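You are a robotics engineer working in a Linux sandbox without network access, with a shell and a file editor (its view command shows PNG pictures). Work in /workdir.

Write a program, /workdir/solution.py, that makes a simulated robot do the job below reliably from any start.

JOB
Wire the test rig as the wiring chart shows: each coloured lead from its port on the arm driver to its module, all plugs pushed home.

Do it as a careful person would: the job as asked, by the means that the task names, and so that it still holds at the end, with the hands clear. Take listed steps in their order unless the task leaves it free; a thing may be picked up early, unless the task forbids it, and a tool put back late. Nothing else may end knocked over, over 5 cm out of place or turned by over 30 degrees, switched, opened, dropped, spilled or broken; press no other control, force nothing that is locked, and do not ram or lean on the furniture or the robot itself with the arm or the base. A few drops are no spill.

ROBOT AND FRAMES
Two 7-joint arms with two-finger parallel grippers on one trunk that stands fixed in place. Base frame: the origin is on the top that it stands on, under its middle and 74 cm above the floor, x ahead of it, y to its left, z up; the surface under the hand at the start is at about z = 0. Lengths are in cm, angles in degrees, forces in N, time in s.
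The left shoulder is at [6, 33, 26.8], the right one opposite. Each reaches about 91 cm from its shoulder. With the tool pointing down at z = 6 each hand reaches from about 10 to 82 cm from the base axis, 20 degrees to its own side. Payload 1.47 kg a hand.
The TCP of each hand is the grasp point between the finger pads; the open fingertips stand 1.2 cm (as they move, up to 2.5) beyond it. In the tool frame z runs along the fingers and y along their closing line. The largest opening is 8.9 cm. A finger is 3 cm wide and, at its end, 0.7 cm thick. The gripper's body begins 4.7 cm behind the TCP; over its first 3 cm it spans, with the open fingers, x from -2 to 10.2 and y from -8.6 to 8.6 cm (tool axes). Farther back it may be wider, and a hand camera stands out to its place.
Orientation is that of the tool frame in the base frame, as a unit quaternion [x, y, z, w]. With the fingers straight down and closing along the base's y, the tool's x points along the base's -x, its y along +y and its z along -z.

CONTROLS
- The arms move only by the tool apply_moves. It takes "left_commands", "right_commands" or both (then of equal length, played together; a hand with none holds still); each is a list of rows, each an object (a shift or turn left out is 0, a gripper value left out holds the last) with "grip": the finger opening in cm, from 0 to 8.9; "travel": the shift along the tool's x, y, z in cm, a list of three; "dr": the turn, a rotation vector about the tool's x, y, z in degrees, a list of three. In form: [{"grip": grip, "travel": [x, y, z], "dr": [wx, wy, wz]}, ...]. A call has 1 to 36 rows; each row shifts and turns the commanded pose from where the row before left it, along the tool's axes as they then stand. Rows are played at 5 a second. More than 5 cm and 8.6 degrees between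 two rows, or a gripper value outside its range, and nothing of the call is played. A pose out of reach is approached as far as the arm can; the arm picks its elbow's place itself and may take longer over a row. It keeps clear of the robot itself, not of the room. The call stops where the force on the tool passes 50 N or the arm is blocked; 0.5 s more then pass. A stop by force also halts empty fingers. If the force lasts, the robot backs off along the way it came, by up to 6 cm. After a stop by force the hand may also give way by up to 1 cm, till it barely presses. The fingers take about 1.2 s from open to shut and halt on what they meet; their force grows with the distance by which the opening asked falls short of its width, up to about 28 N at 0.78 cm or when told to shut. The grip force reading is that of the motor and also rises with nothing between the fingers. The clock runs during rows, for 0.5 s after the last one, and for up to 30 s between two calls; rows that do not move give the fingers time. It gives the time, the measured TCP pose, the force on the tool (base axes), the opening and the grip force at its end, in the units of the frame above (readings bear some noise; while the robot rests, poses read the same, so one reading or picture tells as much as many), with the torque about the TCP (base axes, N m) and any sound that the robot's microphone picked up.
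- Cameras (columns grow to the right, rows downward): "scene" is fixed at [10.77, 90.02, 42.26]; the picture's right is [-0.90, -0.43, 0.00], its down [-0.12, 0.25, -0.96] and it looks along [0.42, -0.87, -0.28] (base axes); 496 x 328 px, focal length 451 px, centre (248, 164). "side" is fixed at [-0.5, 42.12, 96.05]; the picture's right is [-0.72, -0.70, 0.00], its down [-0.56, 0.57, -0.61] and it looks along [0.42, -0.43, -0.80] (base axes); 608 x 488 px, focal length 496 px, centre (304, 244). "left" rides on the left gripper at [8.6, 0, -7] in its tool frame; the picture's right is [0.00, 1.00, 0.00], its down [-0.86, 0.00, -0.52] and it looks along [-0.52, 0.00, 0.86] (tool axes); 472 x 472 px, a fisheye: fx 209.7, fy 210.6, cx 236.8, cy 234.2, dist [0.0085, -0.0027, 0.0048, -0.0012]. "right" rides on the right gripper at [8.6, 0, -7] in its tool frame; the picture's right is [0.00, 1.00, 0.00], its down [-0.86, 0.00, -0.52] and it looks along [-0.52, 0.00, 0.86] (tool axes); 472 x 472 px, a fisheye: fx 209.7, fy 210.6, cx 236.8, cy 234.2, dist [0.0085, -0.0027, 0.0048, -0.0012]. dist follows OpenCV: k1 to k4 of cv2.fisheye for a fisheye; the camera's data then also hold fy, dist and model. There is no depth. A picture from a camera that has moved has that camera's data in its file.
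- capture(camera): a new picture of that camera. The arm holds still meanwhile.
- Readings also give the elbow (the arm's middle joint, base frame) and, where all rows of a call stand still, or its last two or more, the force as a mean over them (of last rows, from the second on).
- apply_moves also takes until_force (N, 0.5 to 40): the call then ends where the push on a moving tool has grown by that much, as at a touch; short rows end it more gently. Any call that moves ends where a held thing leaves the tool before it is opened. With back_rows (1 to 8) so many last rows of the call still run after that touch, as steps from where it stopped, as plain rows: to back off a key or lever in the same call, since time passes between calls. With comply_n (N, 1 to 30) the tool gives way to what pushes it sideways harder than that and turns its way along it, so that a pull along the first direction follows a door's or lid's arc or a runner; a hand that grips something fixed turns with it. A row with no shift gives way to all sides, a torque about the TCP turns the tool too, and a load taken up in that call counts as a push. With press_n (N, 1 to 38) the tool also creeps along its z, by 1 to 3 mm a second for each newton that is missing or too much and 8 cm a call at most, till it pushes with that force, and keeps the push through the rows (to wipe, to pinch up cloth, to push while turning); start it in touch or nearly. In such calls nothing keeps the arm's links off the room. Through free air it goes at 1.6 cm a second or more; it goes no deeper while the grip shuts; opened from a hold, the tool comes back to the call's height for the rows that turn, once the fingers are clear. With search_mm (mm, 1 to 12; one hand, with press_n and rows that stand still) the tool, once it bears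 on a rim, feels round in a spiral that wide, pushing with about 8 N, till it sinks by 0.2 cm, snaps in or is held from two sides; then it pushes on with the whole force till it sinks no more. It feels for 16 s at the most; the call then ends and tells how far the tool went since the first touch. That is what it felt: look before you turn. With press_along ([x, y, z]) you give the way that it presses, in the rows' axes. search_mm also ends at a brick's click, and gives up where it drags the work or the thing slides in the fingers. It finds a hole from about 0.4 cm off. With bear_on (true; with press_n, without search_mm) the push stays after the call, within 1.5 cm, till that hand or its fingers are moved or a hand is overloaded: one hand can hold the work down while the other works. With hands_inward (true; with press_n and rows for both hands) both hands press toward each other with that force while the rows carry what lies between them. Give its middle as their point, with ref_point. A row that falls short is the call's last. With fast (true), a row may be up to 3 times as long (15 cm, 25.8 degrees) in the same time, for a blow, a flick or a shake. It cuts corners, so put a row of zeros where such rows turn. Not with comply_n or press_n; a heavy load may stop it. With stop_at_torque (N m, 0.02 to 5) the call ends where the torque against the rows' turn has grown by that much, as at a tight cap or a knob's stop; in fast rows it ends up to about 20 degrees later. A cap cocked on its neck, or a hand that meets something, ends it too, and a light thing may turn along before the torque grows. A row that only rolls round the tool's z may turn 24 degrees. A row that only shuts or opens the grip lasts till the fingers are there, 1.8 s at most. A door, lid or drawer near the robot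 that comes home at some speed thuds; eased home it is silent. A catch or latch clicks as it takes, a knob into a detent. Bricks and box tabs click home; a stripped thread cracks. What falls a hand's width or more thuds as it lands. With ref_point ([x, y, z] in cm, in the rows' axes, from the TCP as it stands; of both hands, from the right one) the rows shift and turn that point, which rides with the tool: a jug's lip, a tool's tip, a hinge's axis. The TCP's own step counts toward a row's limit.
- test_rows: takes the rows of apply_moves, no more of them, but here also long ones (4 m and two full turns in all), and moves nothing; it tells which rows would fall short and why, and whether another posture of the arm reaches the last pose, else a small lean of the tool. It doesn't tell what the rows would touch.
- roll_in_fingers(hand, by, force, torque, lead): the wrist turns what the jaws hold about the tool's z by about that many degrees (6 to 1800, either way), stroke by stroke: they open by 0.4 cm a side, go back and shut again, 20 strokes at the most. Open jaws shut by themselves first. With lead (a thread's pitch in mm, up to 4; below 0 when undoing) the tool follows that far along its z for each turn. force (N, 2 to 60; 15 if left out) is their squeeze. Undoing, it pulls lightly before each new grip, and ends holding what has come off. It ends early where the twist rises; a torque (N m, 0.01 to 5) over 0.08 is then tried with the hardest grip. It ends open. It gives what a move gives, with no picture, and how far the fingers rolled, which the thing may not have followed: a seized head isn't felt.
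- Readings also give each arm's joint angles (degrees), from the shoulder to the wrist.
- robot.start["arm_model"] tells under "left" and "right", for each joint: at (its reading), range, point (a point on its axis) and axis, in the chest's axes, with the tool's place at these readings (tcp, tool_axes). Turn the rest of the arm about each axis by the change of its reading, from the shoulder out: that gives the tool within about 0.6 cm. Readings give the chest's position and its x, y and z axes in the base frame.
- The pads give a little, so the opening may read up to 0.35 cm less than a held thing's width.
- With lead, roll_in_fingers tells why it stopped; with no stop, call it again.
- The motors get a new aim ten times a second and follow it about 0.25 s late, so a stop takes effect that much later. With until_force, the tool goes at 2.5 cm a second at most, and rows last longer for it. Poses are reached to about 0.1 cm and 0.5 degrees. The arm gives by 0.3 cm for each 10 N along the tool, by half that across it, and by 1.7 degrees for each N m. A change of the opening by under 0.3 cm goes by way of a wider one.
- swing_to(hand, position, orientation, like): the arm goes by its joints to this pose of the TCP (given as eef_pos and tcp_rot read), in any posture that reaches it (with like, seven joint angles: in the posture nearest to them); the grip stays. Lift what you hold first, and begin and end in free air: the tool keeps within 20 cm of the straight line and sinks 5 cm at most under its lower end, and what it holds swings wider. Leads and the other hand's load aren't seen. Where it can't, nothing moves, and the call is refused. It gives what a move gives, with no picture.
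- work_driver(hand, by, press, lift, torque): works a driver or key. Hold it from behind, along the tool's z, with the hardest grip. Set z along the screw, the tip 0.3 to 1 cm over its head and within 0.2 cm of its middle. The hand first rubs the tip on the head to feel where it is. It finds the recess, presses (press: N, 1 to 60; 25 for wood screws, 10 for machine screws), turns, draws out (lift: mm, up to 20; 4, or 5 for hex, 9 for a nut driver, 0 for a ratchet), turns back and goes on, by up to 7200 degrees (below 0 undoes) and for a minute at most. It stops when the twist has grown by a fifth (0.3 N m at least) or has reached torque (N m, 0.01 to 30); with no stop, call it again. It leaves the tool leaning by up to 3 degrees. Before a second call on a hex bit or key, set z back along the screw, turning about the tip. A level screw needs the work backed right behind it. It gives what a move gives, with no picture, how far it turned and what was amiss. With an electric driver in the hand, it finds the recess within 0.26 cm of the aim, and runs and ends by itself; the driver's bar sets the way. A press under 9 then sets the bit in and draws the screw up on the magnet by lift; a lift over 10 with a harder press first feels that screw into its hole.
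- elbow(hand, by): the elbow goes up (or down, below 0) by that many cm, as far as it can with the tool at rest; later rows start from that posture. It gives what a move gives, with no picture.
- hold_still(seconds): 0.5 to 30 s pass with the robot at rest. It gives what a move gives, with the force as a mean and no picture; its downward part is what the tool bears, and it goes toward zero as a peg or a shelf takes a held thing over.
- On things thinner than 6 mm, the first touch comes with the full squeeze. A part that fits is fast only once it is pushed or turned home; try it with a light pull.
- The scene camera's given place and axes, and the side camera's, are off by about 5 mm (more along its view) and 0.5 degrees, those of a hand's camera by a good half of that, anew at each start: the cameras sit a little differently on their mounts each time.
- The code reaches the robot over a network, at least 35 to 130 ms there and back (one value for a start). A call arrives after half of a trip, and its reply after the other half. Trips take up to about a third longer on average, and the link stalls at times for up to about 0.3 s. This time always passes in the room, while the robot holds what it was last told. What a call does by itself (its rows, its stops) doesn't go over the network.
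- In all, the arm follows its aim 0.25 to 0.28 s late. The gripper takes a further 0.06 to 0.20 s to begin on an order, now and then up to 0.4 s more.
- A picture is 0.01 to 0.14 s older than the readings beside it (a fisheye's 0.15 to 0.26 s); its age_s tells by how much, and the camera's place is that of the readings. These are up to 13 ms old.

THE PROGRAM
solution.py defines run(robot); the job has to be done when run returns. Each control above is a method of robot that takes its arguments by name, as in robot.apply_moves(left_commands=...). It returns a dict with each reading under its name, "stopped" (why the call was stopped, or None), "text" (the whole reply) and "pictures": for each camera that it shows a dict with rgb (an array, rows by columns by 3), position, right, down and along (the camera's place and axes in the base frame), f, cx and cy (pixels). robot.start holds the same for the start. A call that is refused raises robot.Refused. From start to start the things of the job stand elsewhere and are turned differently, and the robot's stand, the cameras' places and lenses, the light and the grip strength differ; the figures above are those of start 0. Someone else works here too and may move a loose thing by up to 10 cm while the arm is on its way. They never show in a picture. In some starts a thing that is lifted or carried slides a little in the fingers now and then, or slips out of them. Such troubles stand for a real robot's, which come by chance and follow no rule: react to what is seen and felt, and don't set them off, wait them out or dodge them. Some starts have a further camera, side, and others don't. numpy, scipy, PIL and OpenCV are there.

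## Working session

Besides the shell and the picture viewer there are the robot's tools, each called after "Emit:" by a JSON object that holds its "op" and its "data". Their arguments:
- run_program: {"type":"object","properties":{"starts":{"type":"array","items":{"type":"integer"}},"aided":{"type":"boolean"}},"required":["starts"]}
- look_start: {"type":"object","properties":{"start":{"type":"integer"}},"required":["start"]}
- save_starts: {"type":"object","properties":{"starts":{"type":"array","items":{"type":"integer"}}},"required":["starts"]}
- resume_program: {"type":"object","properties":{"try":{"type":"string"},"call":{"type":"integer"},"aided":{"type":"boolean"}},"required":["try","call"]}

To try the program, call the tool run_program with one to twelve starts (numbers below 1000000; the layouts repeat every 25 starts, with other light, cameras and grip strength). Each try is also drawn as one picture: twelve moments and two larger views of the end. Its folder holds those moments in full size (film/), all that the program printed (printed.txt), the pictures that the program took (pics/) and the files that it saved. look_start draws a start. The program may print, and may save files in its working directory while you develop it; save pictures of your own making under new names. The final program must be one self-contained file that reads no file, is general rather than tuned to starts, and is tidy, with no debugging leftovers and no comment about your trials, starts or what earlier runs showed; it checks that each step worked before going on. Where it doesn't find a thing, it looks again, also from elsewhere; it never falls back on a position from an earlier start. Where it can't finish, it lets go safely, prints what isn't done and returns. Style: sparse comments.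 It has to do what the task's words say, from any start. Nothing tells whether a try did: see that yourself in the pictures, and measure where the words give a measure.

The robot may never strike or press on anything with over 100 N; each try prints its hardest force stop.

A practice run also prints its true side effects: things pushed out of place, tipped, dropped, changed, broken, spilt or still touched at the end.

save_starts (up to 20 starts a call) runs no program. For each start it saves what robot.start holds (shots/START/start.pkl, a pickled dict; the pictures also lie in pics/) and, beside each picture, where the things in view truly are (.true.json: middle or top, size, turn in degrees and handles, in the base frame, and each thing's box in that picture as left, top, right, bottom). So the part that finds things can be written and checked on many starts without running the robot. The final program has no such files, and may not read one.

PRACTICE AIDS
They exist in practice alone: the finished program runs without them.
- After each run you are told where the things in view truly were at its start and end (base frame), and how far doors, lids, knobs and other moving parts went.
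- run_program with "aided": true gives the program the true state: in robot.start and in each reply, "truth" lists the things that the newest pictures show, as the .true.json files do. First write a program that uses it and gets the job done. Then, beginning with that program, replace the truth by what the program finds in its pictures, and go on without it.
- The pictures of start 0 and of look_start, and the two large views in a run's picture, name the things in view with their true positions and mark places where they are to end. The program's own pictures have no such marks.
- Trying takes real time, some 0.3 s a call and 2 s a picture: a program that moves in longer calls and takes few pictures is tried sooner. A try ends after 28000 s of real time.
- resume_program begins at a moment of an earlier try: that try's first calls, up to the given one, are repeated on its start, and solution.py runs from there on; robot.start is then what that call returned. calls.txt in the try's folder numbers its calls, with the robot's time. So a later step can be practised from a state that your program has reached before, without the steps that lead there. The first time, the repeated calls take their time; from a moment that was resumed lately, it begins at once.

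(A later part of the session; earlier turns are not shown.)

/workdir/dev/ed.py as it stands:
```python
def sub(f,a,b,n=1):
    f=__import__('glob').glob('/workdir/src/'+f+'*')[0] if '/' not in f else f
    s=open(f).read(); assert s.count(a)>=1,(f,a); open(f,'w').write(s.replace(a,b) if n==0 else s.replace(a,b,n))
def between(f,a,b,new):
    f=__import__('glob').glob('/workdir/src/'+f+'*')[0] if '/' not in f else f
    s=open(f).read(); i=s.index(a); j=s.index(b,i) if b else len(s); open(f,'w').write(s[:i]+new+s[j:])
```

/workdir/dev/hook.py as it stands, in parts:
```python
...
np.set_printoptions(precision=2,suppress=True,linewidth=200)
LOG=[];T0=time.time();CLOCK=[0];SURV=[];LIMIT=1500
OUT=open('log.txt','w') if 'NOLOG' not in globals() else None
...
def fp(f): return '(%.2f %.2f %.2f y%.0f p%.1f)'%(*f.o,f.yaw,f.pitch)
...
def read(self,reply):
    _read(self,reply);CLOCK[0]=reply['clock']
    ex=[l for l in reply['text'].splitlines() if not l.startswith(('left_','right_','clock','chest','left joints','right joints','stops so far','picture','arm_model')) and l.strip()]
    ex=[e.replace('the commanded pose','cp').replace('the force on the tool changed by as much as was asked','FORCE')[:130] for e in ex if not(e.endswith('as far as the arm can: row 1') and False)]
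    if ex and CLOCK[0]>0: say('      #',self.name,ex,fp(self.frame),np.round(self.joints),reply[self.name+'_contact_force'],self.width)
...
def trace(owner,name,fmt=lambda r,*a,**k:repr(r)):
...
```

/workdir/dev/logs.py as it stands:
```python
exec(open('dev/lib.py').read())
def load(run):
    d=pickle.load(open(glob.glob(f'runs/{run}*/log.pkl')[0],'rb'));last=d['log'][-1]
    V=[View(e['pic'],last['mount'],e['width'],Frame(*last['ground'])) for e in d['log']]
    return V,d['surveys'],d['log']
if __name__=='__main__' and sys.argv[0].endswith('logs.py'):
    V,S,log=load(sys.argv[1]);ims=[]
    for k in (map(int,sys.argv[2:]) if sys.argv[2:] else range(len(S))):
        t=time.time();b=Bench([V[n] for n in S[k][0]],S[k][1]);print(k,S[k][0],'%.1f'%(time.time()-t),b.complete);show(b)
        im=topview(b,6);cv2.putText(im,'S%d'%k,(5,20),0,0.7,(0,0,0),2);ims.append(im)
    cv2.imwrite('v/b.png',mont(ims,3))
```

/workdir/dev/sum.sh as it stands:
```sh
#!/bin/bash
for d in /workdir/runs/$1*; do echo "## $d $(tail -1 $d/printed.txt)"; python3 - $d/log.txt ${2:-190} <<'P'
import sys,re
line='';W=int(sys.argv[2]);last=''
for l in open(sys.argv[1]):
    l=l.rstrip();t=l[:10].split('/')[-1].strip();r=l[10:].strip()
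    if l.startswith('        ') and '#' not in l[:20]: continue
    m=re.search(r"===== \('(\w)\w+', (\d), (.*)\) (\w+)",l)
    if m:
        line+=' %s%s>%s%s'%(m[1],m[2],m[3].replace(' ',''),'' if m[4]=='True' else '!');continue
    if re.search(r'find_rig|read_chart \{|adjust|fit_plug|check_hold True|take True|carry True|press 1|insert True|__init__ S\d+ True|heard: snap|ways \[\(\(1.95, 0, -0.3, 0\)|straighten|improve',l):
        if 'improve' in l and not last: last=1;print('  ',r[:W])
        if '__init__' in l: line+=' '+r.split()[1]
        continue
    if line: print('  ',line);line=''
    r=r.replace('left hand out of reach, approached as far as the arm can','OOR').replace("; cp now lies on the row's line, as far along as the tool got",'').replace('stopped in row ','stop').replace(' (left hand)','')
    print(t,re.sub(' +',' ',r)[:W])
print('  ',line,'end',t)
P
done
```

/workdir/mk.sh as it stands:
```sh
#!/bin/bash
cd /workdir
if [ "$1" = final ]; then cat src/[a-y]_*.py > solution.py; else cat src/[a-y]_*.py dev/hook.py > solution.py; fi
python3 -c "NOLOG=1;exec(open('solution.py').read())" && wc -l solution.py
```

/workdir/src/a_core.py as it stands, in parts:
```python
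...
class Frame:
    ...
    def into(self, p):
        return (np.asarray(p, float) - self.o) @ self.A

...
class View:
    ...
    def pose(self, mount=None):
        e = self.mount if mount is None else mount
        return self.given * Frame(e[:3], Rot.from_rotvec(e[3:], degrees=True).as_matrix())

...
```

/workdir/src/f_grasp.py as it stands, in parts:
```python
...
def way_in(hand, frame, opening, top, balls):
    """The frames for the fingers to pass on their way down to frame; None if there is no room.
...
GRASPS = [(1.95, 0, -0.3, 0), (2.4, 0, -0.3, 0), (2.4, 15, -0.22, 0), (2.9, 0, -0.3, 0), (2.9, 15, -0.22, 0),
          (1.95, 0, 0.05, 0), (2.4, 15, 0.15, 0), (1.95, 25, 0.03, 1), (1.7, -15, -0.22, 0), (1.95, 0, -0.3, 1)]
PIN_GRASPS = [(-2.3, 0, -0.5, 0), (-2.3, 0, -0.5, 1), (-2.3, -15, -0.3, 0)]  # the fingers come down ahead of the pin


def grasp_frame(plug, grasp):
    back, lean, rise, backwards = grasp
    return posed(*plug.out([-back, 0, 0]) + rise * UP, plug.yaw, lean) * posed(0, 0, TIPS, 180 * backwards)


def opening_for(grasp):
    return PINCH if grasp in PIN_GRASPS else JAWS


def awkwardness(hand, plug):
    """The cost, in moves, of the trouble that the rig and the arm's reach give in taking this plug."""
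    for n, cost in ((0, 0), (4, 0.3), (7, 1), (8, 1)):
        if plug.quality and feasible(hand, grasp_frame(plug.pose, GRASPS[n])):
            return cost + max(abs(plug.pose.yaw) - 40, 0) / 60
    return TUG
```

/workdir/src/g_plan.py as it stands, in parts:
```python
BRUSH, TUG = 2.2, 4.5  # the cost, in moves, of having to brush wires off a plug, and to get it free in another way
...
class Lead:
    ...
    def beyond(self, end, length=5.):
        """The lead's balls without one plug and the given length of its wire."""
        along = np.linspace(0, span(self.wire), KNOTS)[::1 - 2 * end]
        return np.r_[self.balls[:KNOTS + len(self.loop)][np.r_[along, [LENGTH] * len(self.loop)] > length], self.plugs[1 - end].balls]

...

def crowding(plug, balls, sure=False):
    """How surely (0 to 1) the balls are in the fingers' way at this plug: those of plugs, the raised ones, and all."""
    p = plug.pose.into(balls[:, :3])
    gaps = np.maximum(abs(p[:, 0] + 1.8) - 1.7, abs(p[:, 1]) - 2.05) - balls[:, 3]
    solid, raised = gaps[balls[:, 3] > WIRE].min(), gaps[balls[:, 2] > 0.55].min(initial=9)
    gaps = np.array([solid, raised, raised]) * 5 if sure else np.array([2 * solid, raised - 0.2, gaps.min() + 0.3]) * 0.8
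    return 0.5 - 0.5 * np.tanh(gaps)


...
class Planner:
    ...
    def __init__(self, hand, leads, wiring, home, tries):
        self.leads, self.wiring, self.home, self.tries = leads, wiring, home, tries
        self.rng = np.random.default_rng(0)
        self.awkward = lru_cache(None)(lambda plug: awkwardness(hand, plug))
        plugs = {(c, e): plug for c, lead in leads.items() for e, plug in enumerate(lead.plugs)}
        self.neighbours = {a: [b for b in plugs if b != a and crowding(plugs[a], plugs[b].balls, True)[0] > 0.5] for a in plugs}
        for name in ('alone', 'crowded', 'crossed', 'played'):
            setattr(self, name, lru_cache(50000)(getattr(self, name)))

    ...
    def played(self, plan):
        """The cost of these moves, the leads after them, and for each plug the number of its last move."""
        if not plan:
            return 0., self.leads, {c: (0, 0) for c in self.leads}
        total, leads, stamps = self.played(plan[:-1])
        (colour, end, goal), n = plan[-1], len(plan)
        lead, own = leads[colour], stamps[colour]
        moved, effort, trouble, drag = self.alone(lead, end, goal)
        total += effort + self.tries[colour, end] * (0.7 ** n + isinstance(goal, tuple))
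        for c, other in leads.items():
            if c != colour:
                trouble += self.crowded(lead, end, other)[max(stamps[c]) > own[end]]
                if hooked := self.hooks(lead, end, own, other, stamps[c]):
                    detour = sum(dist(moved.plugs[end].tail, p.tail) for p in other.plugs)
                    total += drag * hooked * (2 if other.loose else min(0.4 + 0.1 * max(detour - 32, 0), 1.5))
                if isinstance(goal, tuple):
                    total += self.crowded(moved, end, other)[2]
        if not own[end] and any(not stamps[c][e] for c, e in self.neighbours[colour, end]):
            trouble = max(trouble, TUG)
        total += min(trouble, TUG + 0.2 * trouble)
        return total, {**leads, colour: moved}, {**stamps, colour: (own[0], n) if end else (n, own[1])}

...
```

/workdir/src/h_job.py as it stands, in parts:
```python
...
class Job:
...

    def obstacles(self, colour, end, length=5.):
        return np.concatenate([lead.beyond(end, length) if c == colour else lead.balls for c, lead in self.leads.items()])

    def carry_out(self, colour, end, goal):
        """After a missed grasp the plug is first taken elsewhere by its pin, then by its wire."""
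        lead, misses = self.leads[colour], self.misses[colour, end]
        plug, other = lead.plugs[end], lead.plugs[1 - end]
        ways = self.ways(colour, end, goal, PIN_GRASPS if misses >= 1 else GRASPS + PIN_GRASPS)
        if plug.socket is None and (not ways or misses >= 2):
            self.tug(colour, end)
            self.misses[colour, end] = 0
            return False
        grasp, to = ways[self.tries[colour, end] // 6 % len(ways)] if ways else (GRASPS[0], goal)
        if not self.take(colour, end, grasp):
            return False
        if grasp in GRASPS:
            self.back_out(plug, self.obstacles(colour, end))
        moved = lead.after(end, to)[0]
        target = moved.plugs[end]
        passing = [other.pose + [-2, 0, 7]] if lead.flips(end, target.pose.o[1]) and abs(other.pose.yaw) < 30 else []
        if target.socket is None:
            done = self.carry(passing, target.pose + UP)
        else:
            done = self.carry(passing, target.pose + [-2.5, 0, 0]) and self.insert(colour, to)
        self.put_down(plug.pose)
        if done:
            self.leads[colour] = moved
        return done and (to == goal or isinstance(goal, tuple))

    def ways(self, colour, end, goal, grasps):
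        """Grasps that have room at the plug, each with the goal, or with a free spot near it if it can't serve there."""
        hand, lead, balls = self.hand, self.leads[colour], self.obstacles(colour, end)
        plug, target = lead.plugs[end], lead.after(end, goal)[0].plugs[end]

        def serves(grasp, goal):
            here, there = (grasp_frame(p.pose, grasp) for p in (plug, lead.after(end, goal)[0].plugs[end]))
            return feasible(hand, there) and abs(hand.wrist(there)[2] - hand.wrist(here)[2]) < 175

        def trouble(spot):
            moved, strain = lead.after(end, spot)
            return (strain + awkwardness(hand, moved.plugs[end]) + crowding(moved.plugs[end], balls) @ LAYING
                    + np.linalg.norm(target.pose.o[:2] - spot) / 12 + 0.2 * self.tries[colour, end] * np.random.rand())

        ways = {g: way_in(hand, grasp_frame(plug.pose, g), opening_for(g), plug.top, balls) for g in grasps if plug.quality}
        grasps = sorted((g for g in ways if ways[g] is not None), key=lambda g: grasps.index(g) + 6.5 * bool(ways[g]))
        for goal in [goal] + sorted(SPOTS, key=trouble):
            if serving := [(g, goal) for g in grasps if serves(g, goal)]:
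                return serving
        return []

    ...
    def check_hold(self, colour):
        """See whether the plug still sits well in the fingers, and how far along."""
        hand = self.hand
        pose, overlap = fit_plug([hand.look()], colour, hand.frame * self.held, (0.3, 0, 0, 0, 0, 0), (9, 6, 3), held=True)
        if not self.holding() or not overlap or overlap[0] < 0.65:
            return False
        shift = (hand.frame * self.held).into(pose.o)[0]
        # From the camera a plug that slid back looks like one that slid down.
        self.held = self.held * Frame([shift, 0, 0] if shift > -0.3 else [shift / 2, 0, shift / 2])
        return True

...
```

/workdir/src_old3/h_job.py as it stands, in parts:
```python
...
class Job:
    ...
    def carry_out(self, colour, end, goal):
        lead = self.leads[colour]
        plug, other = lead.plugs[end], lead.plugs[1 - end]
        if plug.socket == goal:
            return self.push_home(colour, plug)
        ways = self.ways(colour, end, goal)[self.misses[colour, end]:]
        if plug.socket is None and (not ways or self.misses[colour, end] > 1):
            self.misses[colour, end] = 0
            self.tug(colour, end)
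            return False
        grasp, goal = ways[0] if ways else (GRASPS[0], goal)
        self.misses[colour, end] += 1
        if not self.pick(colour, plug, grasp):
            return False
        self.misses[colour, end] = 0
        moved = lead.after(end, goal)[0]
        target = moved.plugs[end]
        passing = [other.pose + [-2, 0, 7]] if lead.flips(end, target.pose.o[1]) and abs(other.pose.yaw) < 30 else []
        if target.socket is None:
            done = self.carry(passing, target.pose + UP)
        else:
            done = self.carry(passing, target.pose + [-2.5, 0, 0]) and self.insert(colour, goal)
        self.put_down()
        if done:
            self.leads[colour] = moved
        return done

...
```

```bash
cd /workdir && dev/sum.sh 020 170 | grep -v "OOR: row 1" | head -100;  grep improve runs/020_start320/log.txt | cut -c1-150; python3 dev/logs.py 020 0 1 2 3 4 5 6 7 8 9 10 11 12 13 14 >/dev/null
```

```text
## /workdir/runs/020_start320 <run_path>.Stuck: debug time limit
   improve 23.0 (8.4) b1>1 y1>2 g1>4 r0>(-19.5,-20) g0>7 r1>3 r0>0
    S0
271.9 ways []
295.7 # left ["stop3: FORCE"] (-12.56 9.19 3.27 y10 p-0.1) [ 32. -8. 3. 165. 1. 23. -136.] [-0.1, -0.4, 1.7] 1.48
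301.6 tug None hand (-12.60 9.05 9.26 y10 p-0.1) [ 33 -21 3 163 2 38 -136] w=1.48
    b1>1! S1
339.3 # left ["stop2: FORCE"] (-21.42 -19.65 2.96 y-10 p0.2) [ 59. 21. 12. 126. -8. 33. -112.] [0.7, 0.4, 1.7] 1.61
    r0>(-19.5,-20) S2
356.9 ways []
375.5 # left ["stop3: FORCE"] (-11.95 10.23 3.25 y14 p-0.1) [ 27. -8. 7. 166. 3. 22. -135.] [0.6, 0.0, 1.3] 1.52
379.8 tug None hand (-12.08 10.27 9.25 y14 p-0.1) [ 28 -22 6 163 4 39 -135] w=1.47
    b1>1! S3
395.0 ways []
407.2 # left ["stop6: FORCE"] (-18.04 5.35 2.54 y44 p0.0) [ 53. -9. -5. 168. -2. 21. -86.] [-0.5, 0.1, 1.8] 1.52
414.7 # left ["stop10: FORCE"] (-25.74 6.28 3.89 y45 p-0.1) [ 60. -26. 3. 179. 2. 25. -74.] [4.9, -2.6, -0.1] 0.32
418.7 tug None hand (-25.86 6.43 9.19 y45 p-0.2) [ 60 -40 2 175 2 46 -75] w=1.59
    b1>1! S4
454.8 press 0 hand (-2.16 -6.71 6.12 y-4 p-1.2) [ 43 16 0 126 1 39 -141] w=1.61 plug (0.11 -6.85 3.95 y-4 p-0.9)
458.5 push_home True hand (-2.17 -6.69 12.10 y-4 p-1.1) [ 42 9 1 124 1 47 -141] w=2.39
458.5 ways [((-2.3, 0, -0.5, 0), (-19.5, 7)), ((-2.3, 0, -0.5, 1), (-19.5, 7))]
    g1>(-19.5,7) S5 y1>2
539.8 __init__ S6 False
    S7 b1>1 S8
629.8 take False hand (-15.91 4.46 9.44 y-62 p0.5) [ -60 71 106 156 -68 79 -145] w=2.41
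    g1>4! S9
669.9 # left ["stop4: FORCE"] (-16.71 -6.84 3.68 y10 p-0.1) [ 56. 6. 3. 147. -0. 27. -110.] [0.5, -0.6, 1.7] 2.36
671.8 take False hand (-16.73 -6.74 9.60 y10 p-0.2) [ 55 -4 4 145 0 39 -111] w=2.39
    r1>3! S10
687.0 ways [((-2.3, 0, -0.5, 0), (-19.5, -2.5)), ((-2.3, 0, -0.5, 1), (-19.5, -2.5))]
715.4 take False hand (-14.51 1.27 9.48 y-62 p0.2) [ -64 35 110 153 -45 50 -160] w=1.48
    g1>4! S11
735.9 ways [((1.7, -15, -0.22, 0), (-9, 24.5)), ((1.95, 0, -0.3, 1), (-9, 24.5))]
    g0>(-9,24.5) S12
776.5 ways [((-2.3, 0, -0.5, 0), (-19.5, 2.5)), ((-2.3, 0, -0.5, 1), (-19.5, 2.5))]
796.0 # left ["stop2: FORCE"] (-17.98 2.64 4.18 y10 p0.7) [ 54. -9. -2. 164. -2. 24. -116.] [0.1, -0.5, 0.9] 0.5
    r1>3! S13
832.8 press 0 hand (-2.36 -15.28 6.13 y-5 p-1.3) [ 44 26 6 112 -3 44 -132] w=1.65 plug (0.01 -15.47 3.94 y-5 p-0.9)
836.1 push_home True hand (-2.38 -15.27 12.11 y-5 p-1.0) [ 43 20 8 110 -2 51 -133] w=2.41
836.1 ways [((-2.3, 0, -0.5, 1), (-5, 2.5))]
842.4 # left ["stop6: FORCE"] (-19.03 9.79 2.52 y3 p0.2) [ 41. -17. 3. 176. 2. 21. -135.] [0.6, -0.4, 0.2] 1.52
852.8 tug None hand (-15.07 17.99 8.83 y63 p-0.0) [ 18 -38 4 175 3 43 -98] w=1.52
    g1>4! S14 r0>3 S15
939.7 check_hold False hand (-5.23 -2.30 6.01 y-0 p24.2) [-29 16 74 146 -75 32 -72] w=1.62 plug (-2.45 -2.31 3.96 y-0 p-0.1)
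939.7 insert False hand (-5.23 -2.30 6.01 y-0 p24.2) [-29 16 74 146 -75 32 -72] w=1.62 plug (-2.45 -2.31 3.96 y-0 p-0.1)
943.0 # left ["stop6: FORCE"] (-7.63 -2.30 2.92 y-0 p24.2) [-20. 21. 66. 147. -85. 35. -61.] [0.5, 0.1, 1.0] 1.62
    g1>4! S16 g0>7 __init__ r1>0 __init__
1078. 1 check_hold False hand (-5.78 -2.26 5.89 y-0 p25.5) [ 46 4 -2 148 -64 20 -77] w=1.60 plug (-2.42 -2.26 4.00 y-0 p-0.0)
1078. 1 insert False hand (-5.78 -2.26 5.89 y-0 p25.5) [ 46 4 -2 148 -64 20 -77] w=1.60 plug (-2.42 -2.26 4.00 y-0 p-0.0)
1081. 4 # left ["stop6: FORCE"] (-8.34 -2.16 2.93 y-0 p25.7) [ 47. 8. -1. 149. -76. 18. -62.] [0.2, 0.0, 0.4] 1.6
    g1>4! __init__ end 1099.
 158/271.9 improve 23.0 (8.4) b1>1 y1>2 g1>4 r0>(-19.5,-20) g0>7 r1>3 r0>0
 194/317.5 improve 24.1 (1.4) r0>(-19.5,-20) b1>1 y1>2 r1>3 g1>4 g0>7 r0>0
 226/356.9 improve 23.0 (9.0) b1>1 y1>2 r1>3 g1>4 g0>7 r0>0
 260/395.0 improve 23.6 (9.7) b1>1 y1>2 r1>3 g1>4 g0>7 r0>0
 303/437.2 improve 22.5 (1.5) b0>5 g1>(-19.5,7) b1>1 y1>2 r1>3 g1>4 g0>7 r0>0
 348/491.1 improve 21.1 (4.0) y1>2 g1>4 g0>7 b1>1 r1>3 r0>0
 416/558.5 improve 20.4 (3.3) b1>1 g1>4 g0>7 r1>3 r0>0
 458/604.1 improve 18.5 (5.0) g1>4 g0>7 r1>3 r0>0
 494/650.6 improve 18.5 (3.4) r1>3 g1>4 g0>7 r0>0
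 526/687.0 improve 18.9 (5.0) g1>4 g0>7 r1>3 r0>0
 567/735.9 improve 19.2 (1.3) g0>(-9,24.5) g1>4 g0>7 r1>3 r0>0
 606/776.5 improve 19.5 (4.1) r1>3 g1>4 g0>7 r0>0
 643/816.5 improve 19.0 (1.5) y0>6 g1>4 g0>7 r1>3 r0>0
 689/868.0 improve 14.4 (4.0) r0>3 g1>4 g0>7 r1>0
 736/912.6 improve 10.5 (3.9) g1>4 g0>7 r1>0
 784/965.4 improve 13.3 (6.3) g0>7 r1>0 g1>4
 831/1008.4 improve 9.5 (3.0) r1>0 g1>4
 879/1053.2 improve 7.4 (7.4) g1>4
 931/1099.0 improve 5.7 (5.7) g1>4
```

View /workdir/v/b.png

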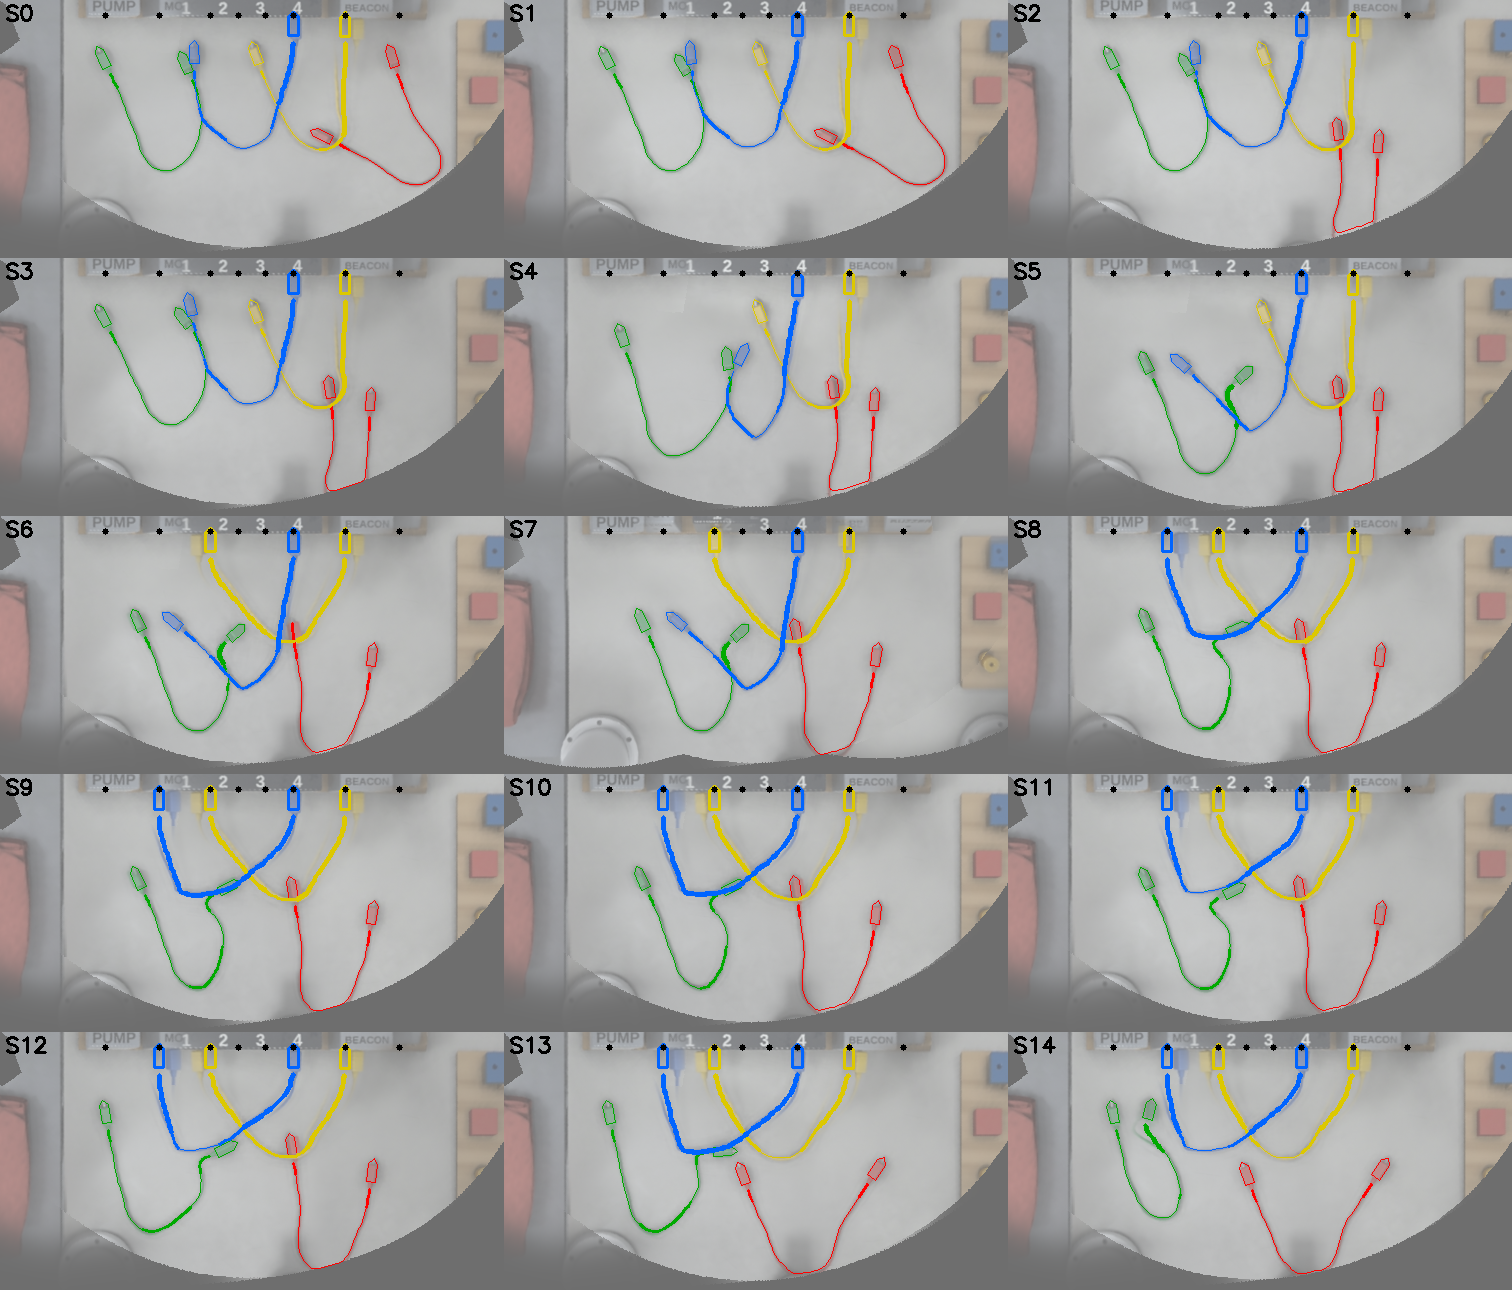

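```bash
cd /workdir && sed -n '/S8 /,/S9 /p;/S10 /,/S11 /p;/S15 /,/S16 /p' runs/020_start320/log.txt | cut -c1-200; cat dev/takes.py; grep -n "fit_plug" runs/020_start320/log.txt | cut -c1-140 | tail -12
```

```text
 457/604.1 __init__ S8 True
        red   None (-19.03 -20.20 0.97 y-8 p1.3) q0.93 | None (-14.95 -6.46 0.87 y10 p-0.0) q0.89 L=36.3
        yellow6 (-0.01 -15.50 4.00 y0 p0.0) q0.90 | 2 (0.02 6.90 4.00 y0 p0.0) q0.89 L=38.0
        green None (-13.31 19.55 0.85 y25 p0.4) q0.89 | None (-15.26 2.62 1.35 y-65 p4.0) q0.88 L=37.4
        blue  1 (0.04 15.50 4.00 y0 p0.0) q0.89 | 5 (0.01 -6.90 4.00 y0 p0.0) q0.80 L=38.1
 458/604.1 improve 18.5 (5.0) g1>4 g0>7 r1>3 r0>0
 458/604.1 ways [((1.95, 0, -0.3, 0), 4), ((2.4, 0, -0.3, 0), 4)]
 465/617.0 fit_plug   #42 (-15.10 2.75 1.35 y-62 p4.0) d=(-0.05 0.19 -0.00 y3 p0.0)[0.9]
 475/629.8 take False hand (-15.91 4.46 9.44 y-62 p0.5) [ -60   71  106  156  -68   79 -145] w=2.41 
 475/629.8 carry_out ===== ('green', 1, 4) False
 477/634.6 straighten [ -60.   71.  106.  156.  -68.   79. -145.] [  32.  -18.    1.  131.    0.   66. -147.]
 493/650.6 __init__ S9 True
 525/687.0 __init__ S10 True
        red   None (-19.03 -20.21 0.93 y-8 p1.4) q0.93 | None (-14.81 -6.42 0.84 y8 p0.1) q0.90 L=36.5
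        yellow6 (-0.01 -15.50 4.00 y0 p0.0) q0.85 | 2 (0.02 6.90 4.00 y0 p0.0) q0.84 L=38.0
        green None (-13.31 19.57 0.84 y25 p0.5) q0.88 | None (-15.23 2.74 1.31 y-63 p4.0) q0.88 L=37.3
        blue  1 (0.04 15.50 4.00 y0 p0.0) q0.89 | 5 (0.02 -6.90 4.00 y0 p0.0) q0.81 L=38.1
 526/687.0 improve 18.9 (5.0) g1>4 g0>7 r1>3 r0>0
 526/687.0 ways [((-2.3, 0, -0.5, 0), (-19.5, -2.5)), ((-2.3, 0, -0.5, 1), (-19.5, -2.5))]
 533/700.7 fit_plug   #52 (-15.17 2.73 1.32 y-62 p4.0) d=(0.04 0.05 -0.00 y1 p0.0)[0.79]
 547/715.4 take False hand (-14.51 1.27 9.48 y-62 p0.2) [ -64   35  110  153  -45   50 -160] w=1.48 
 547/715.4 carry_out ===== ('green', 1, 4) False
 550/720.2 straighten [ -64.   35.  110.  153.  -45.   50. -160.] [  32.  -18.    1.  131.    0.   66. -147.]
 565/735.9 __init__ S11 True
 736/912.6 __init__ S15 True
        red   3 (0.03 2.30 4.00 y0 p0.0) q0.88 | None (-17.73 11.68 0.82 y68 p0.6) q0.85 L=38.0
        yellow6 (-0.03 -15.50 4.00 y0 p0.0) q0.82 | 2 (-0.08 6.90 4.00 y0 p0.0) q0.82 L=38.3
        green None (-8.86 18.12 0.69 y-14 p-24.4) q0.94 | None (-9.24 24.75 0.81 y11 p1.0) q0.91 L=42.8
        blue  1 (0.03 15.50 4.00 y0 p0.0) q0.92 | 5 (0.02 -6.90 4.00 y0 p0.0) q0.80 L=38.2
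 736/912.6 improve 10.5 (3.9) g1>4 g0>7 r1>0
 737/912.6 ways [((1.95, 0, -0.3, 0), 4), ((2.4, 0, -0.3, 0), 4)]
 746/930.2 fit_plug   #78 (-8.77 18.10 0.65 y-14 p-24.4) d=(0.10 0.00 0.00 y0 p-0.0)[0.96]
 748/934.9 take True hand (-10.41 18.47 3.66 y-14 p-0.1) [ -94   58   96  162  -74   61 -128] w=1.62 plug (-8.78 18.05 0.65 y-14 p-24.4)
 753/938.6 carry True hand (-5.23 -2.31 6.01 y-0 p24.2) [-29  16  74 146 -76  32 -72] w=1.62 plug (-2.45 -2.32 3.96 y-0 p-0.1)
 755/939.7 fit_plug   #79 (-2.35 -2.31 3.96 y-0 p-0.1) d=(0.10 0.00 0.00 y0 p0.0)[0.57]
 755/939.7 check_hold False hand (-5.23 -2.30 6.01 y-0 p24.2) [-29  16  74 146 -75  32 -72] w=1.62 plug (-2.45 -2.31 3.96 y-0 p-0.1)
 755/939.7 insert False hand (-5.23 -2.30 6.01 y-0 p24.2) [-29  16  74 146 -75  32 -72] w=1.62 plug (-2.45 -2.31 3.96 y-0 p-0.1)
 760/943.0       # left ["stopped in row 6 (left hand): FORCE; cp now lies on the row's line, as far along as the tool got"] (-7.63 -2.30 2.92 y-0 p24.2) [-20.  21.  66. 147. -85.  35. -61.] [0.5, 0.1
 763/945.1 carry_out ===== ('green', 1, 4) False
 767/950.1 straighten [-55.  15. 103. 150. -67.  35. -76.] [  32.  -18.    2.  131.    1.   66. -148.]
 783/965.4 __init__ S16 True
exec(open('dev/logs.py').read().split("if __name__")[0])
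V,S,log=load(sys.argv[1]);ims=[]
for n in map(int,sys.argv[2:]):
    im=cv2.resize(V[n].rgb[120:380,106:366,::-1],None,fx=1.45,fy=1.45,interpolation=cv2.INTER_CUBIC);cv2.putText(im,'#%d'%n,(5,20),0,0.7,(0,0,255),2);ims.append(im)
cv2.imwrite('v/t.png',mont(ims,4))
150: 611/785.9 fit_plug   #62 (-14.62 -6.24 0.80 y10 p0.0) d=(0.13 0.06 0.00 y0 p0.0)[0.97]
162: 648/826.7 fit_plug   #67 (-0.14 -15.45 4.00 y-5 p0.0) d=(0.01 0.05 0.00 y-5 p0.0)[0.95]
177: 695/878.7 fit_plug   #72 (-18.70 -21.00 0.80 y-34 p0.0) d=(0.10 -0.04 0.00 y-1 p0.0)[0.96]
180: 704/888.4 fit_plug   #73 (-2.49 2.37 4.03 y0 p0.1) d=(-0.01 0.00 0.00 y-0 p0.0)[0.96]
193: 746/930.2 fit_plug   #78 (-8.77 18.10 0.65 y-14 p-24.4) d=(0.10 0.00 0.00 y0 p-0.0)[0.96]
196: 755/939.7 fit_plug   #79 (-2.35 -2.31 3.96 y-0 p-0.1) d=(0.10 0.00 0.00 y0 p0.0)[0.57]
209: 790/973.6 fit_plug   #84 (-10.05 24.09 0.80 y59 p0.0) d=(0.08 -0.02 0.00 y-0 p0.0)[0.95]
212: 807/986.1 fit_plug   #85 (-2.59 -24.44 3.99 y0 p0.2) d=(-0.05 -0.00 0.00 y0 p0.0)[0.95]
225: 836/1016.5 fit_plug   #90 (-17.60 11.82 0.80 y71 p0.0) d=(0.05 0.04 0.00 y-0 p0.0)[0.96]
228: 853/1028.5 fit_plug   #91 (-2.67 24.37 4.04 y0 p0.4) d=(-0.06 0.00 0.00 y-0 p0.0)[0.95]
241: 885/1061.0 fit_plug   #96 (-9.17 -0.26 0.70 y83 p-25.6) d=(0.10 0.06 -0.00 y-0 p-0.0)[0.95]
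244: 905/1078.1 fit_plug   #97 (-2.31 -2.26 4.00 y-0 p-0.0) d=(0.11 0.00 0.00 y-0 p-0.0)[0.65]
```

```bash
cd /workdir && python3 dev/takes.py 020 42 52 78 79 96 97 73 62
```

```text
(no output)
```

View /workdir/v/t.png

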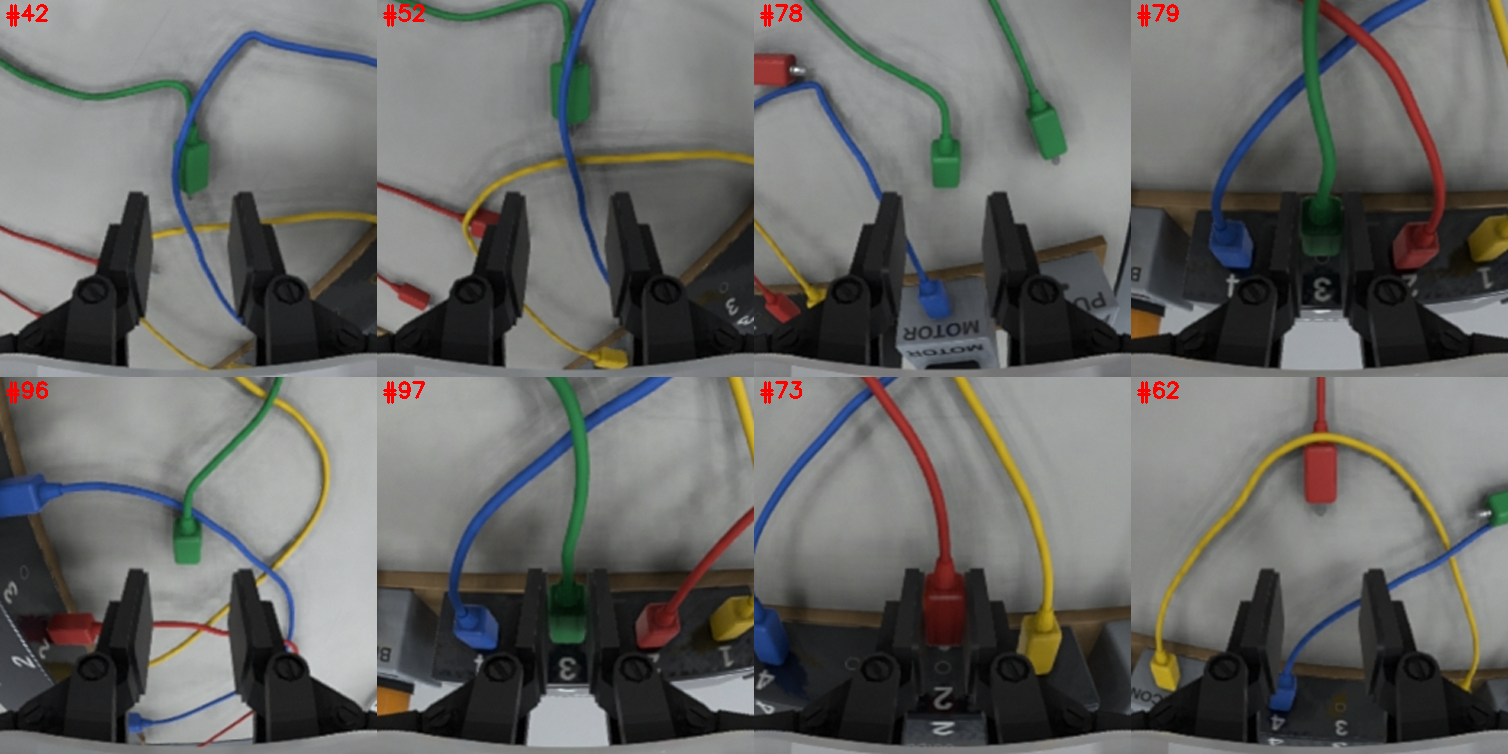

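```bash
cd /workdir && python3 - <<'E'
exec(open('dev/ed.py').read())
sub('f',"""PIN_GRASPS = [(-2.3, 0, -0.5, 0), (-2.3, 0, -0.5, 1), (-2.3, -15, -0.3, 0)]  # the fingers come down ahead of the pin
""","""# These only serve to take a plug elsewhere; for its pin, the fingers come down ahead of it.
PIN_GRASPS = [(-2.3, 0, -0.5, 0), (-2.3, 0, -0.5, 1), (-2.3, -15, -0.3, 0)]
FRONT_GRASPS = [(0.5, 0, -0.3, 0), (-0.6, 0, -0.3, 0), (-0.6, 0, -0.3, 1)] + PIN_GRASPS
""")
sub('f',"""def awkwardness(""","""def ways_in(hand, plug, grasps, balls):
    \"\"\"Those grasps that have room at the plug, each with its way in.\"\"\"
    ways = {g: way_in(hand, grasp_frame(plug.pose, g), opening_for(g), plug.top, balls) for g in grasps if plug.quality}
    return {g: way for g, way in ways.items() if way is not None}


def awkwardness(""")
sub('g',"""def crowding(""","""def obstacles(leads, colour, end, length=5.):
    return np.concatenate([lead.beyond(end, length) if c == colour else lead.balls for c, lead in leads.items()])


def crowding(""")
sub('g',"""> 0.5] for a in plugs}
""","""> 0.5] for a in plugs}
        self.freeing = {a: 3 if ways_in(hand, plugs[a], FRONT_GRASPS, obstacles(leads, *a)) else 8 for a in plugs if self.neighbours[a]}
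""")
sub('g',"""        if not own[end] and any(not stamps[c][e] for c, e in self.neighbours[colour, end]):
            trouble = max(trouble, TUG)
        total += min(trouble, TUG + 0.2 * trouble)
""","""        jammed = not own[end] and any(not stamps[c][e] for c, e in self.neighbours[colour, end])
        total += self.freeing[colour, end] if jammed else min(trouble, TUG + 0.2 * trouble)
""")
sub('h',"""    def obstacles(self, colour, end, length=5.):
        return np.concatenate([lead.beyond(end, length) if c == colour else lead.balls for c, lead in self.leads.items()])

""","")
sub('h',"self.obstacles(colour, end","obstacles(self.leads, colour, end",0)
sub('h',"PIN_GRASPS if misses >= 1 else GRASPS + PIN_GRASPS","FRONT_GRASPS if misses >= 1 else GRASPS + FRONT_GRASPS")
sub('h',"first taken elsewhere by its pin","first taken elsewhere by its front")
sub('h',"ways[self.tries[colour, end] // 6 % len(ways)] if ways","ways[0] if ways")
between('h',"        ways = {g: way_in(hand","        for goal in [goal]","""        ways = ways_in(hand, plug, grasps, balls)
        grasps = sorted(ways, key=lambda g: grasps.index(g) + 6.5 * bool(ways[g]) + 0.5 * self.tries[colour, end] * np.random.rand())
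""")
sub('h',"""overlap[0] < 0.65:
            return False
        shift = (hand.frame * self.held).into(pose.o)[0]
""","""overlap[0] < 0.4:
            return False
        shift = (hand.frame * self.held).into(pose.o)[0] * (overlap[0] > 0.65)
""")
E
cat >> dev/hook.py <<'E'
trace(Hand,'grip',lambda r,s,o:'   -> %.2f at %s'%(s.width,fp(s.frame)) if o==0 and s.width>0.1 and abs(s.width-1.6)>0.06 else '')
E
sed -i 's/LIMIT=1500/LIMIT=2000/' dev/hook.py; ./mk.sh
```

```text
1479 solution.py
```

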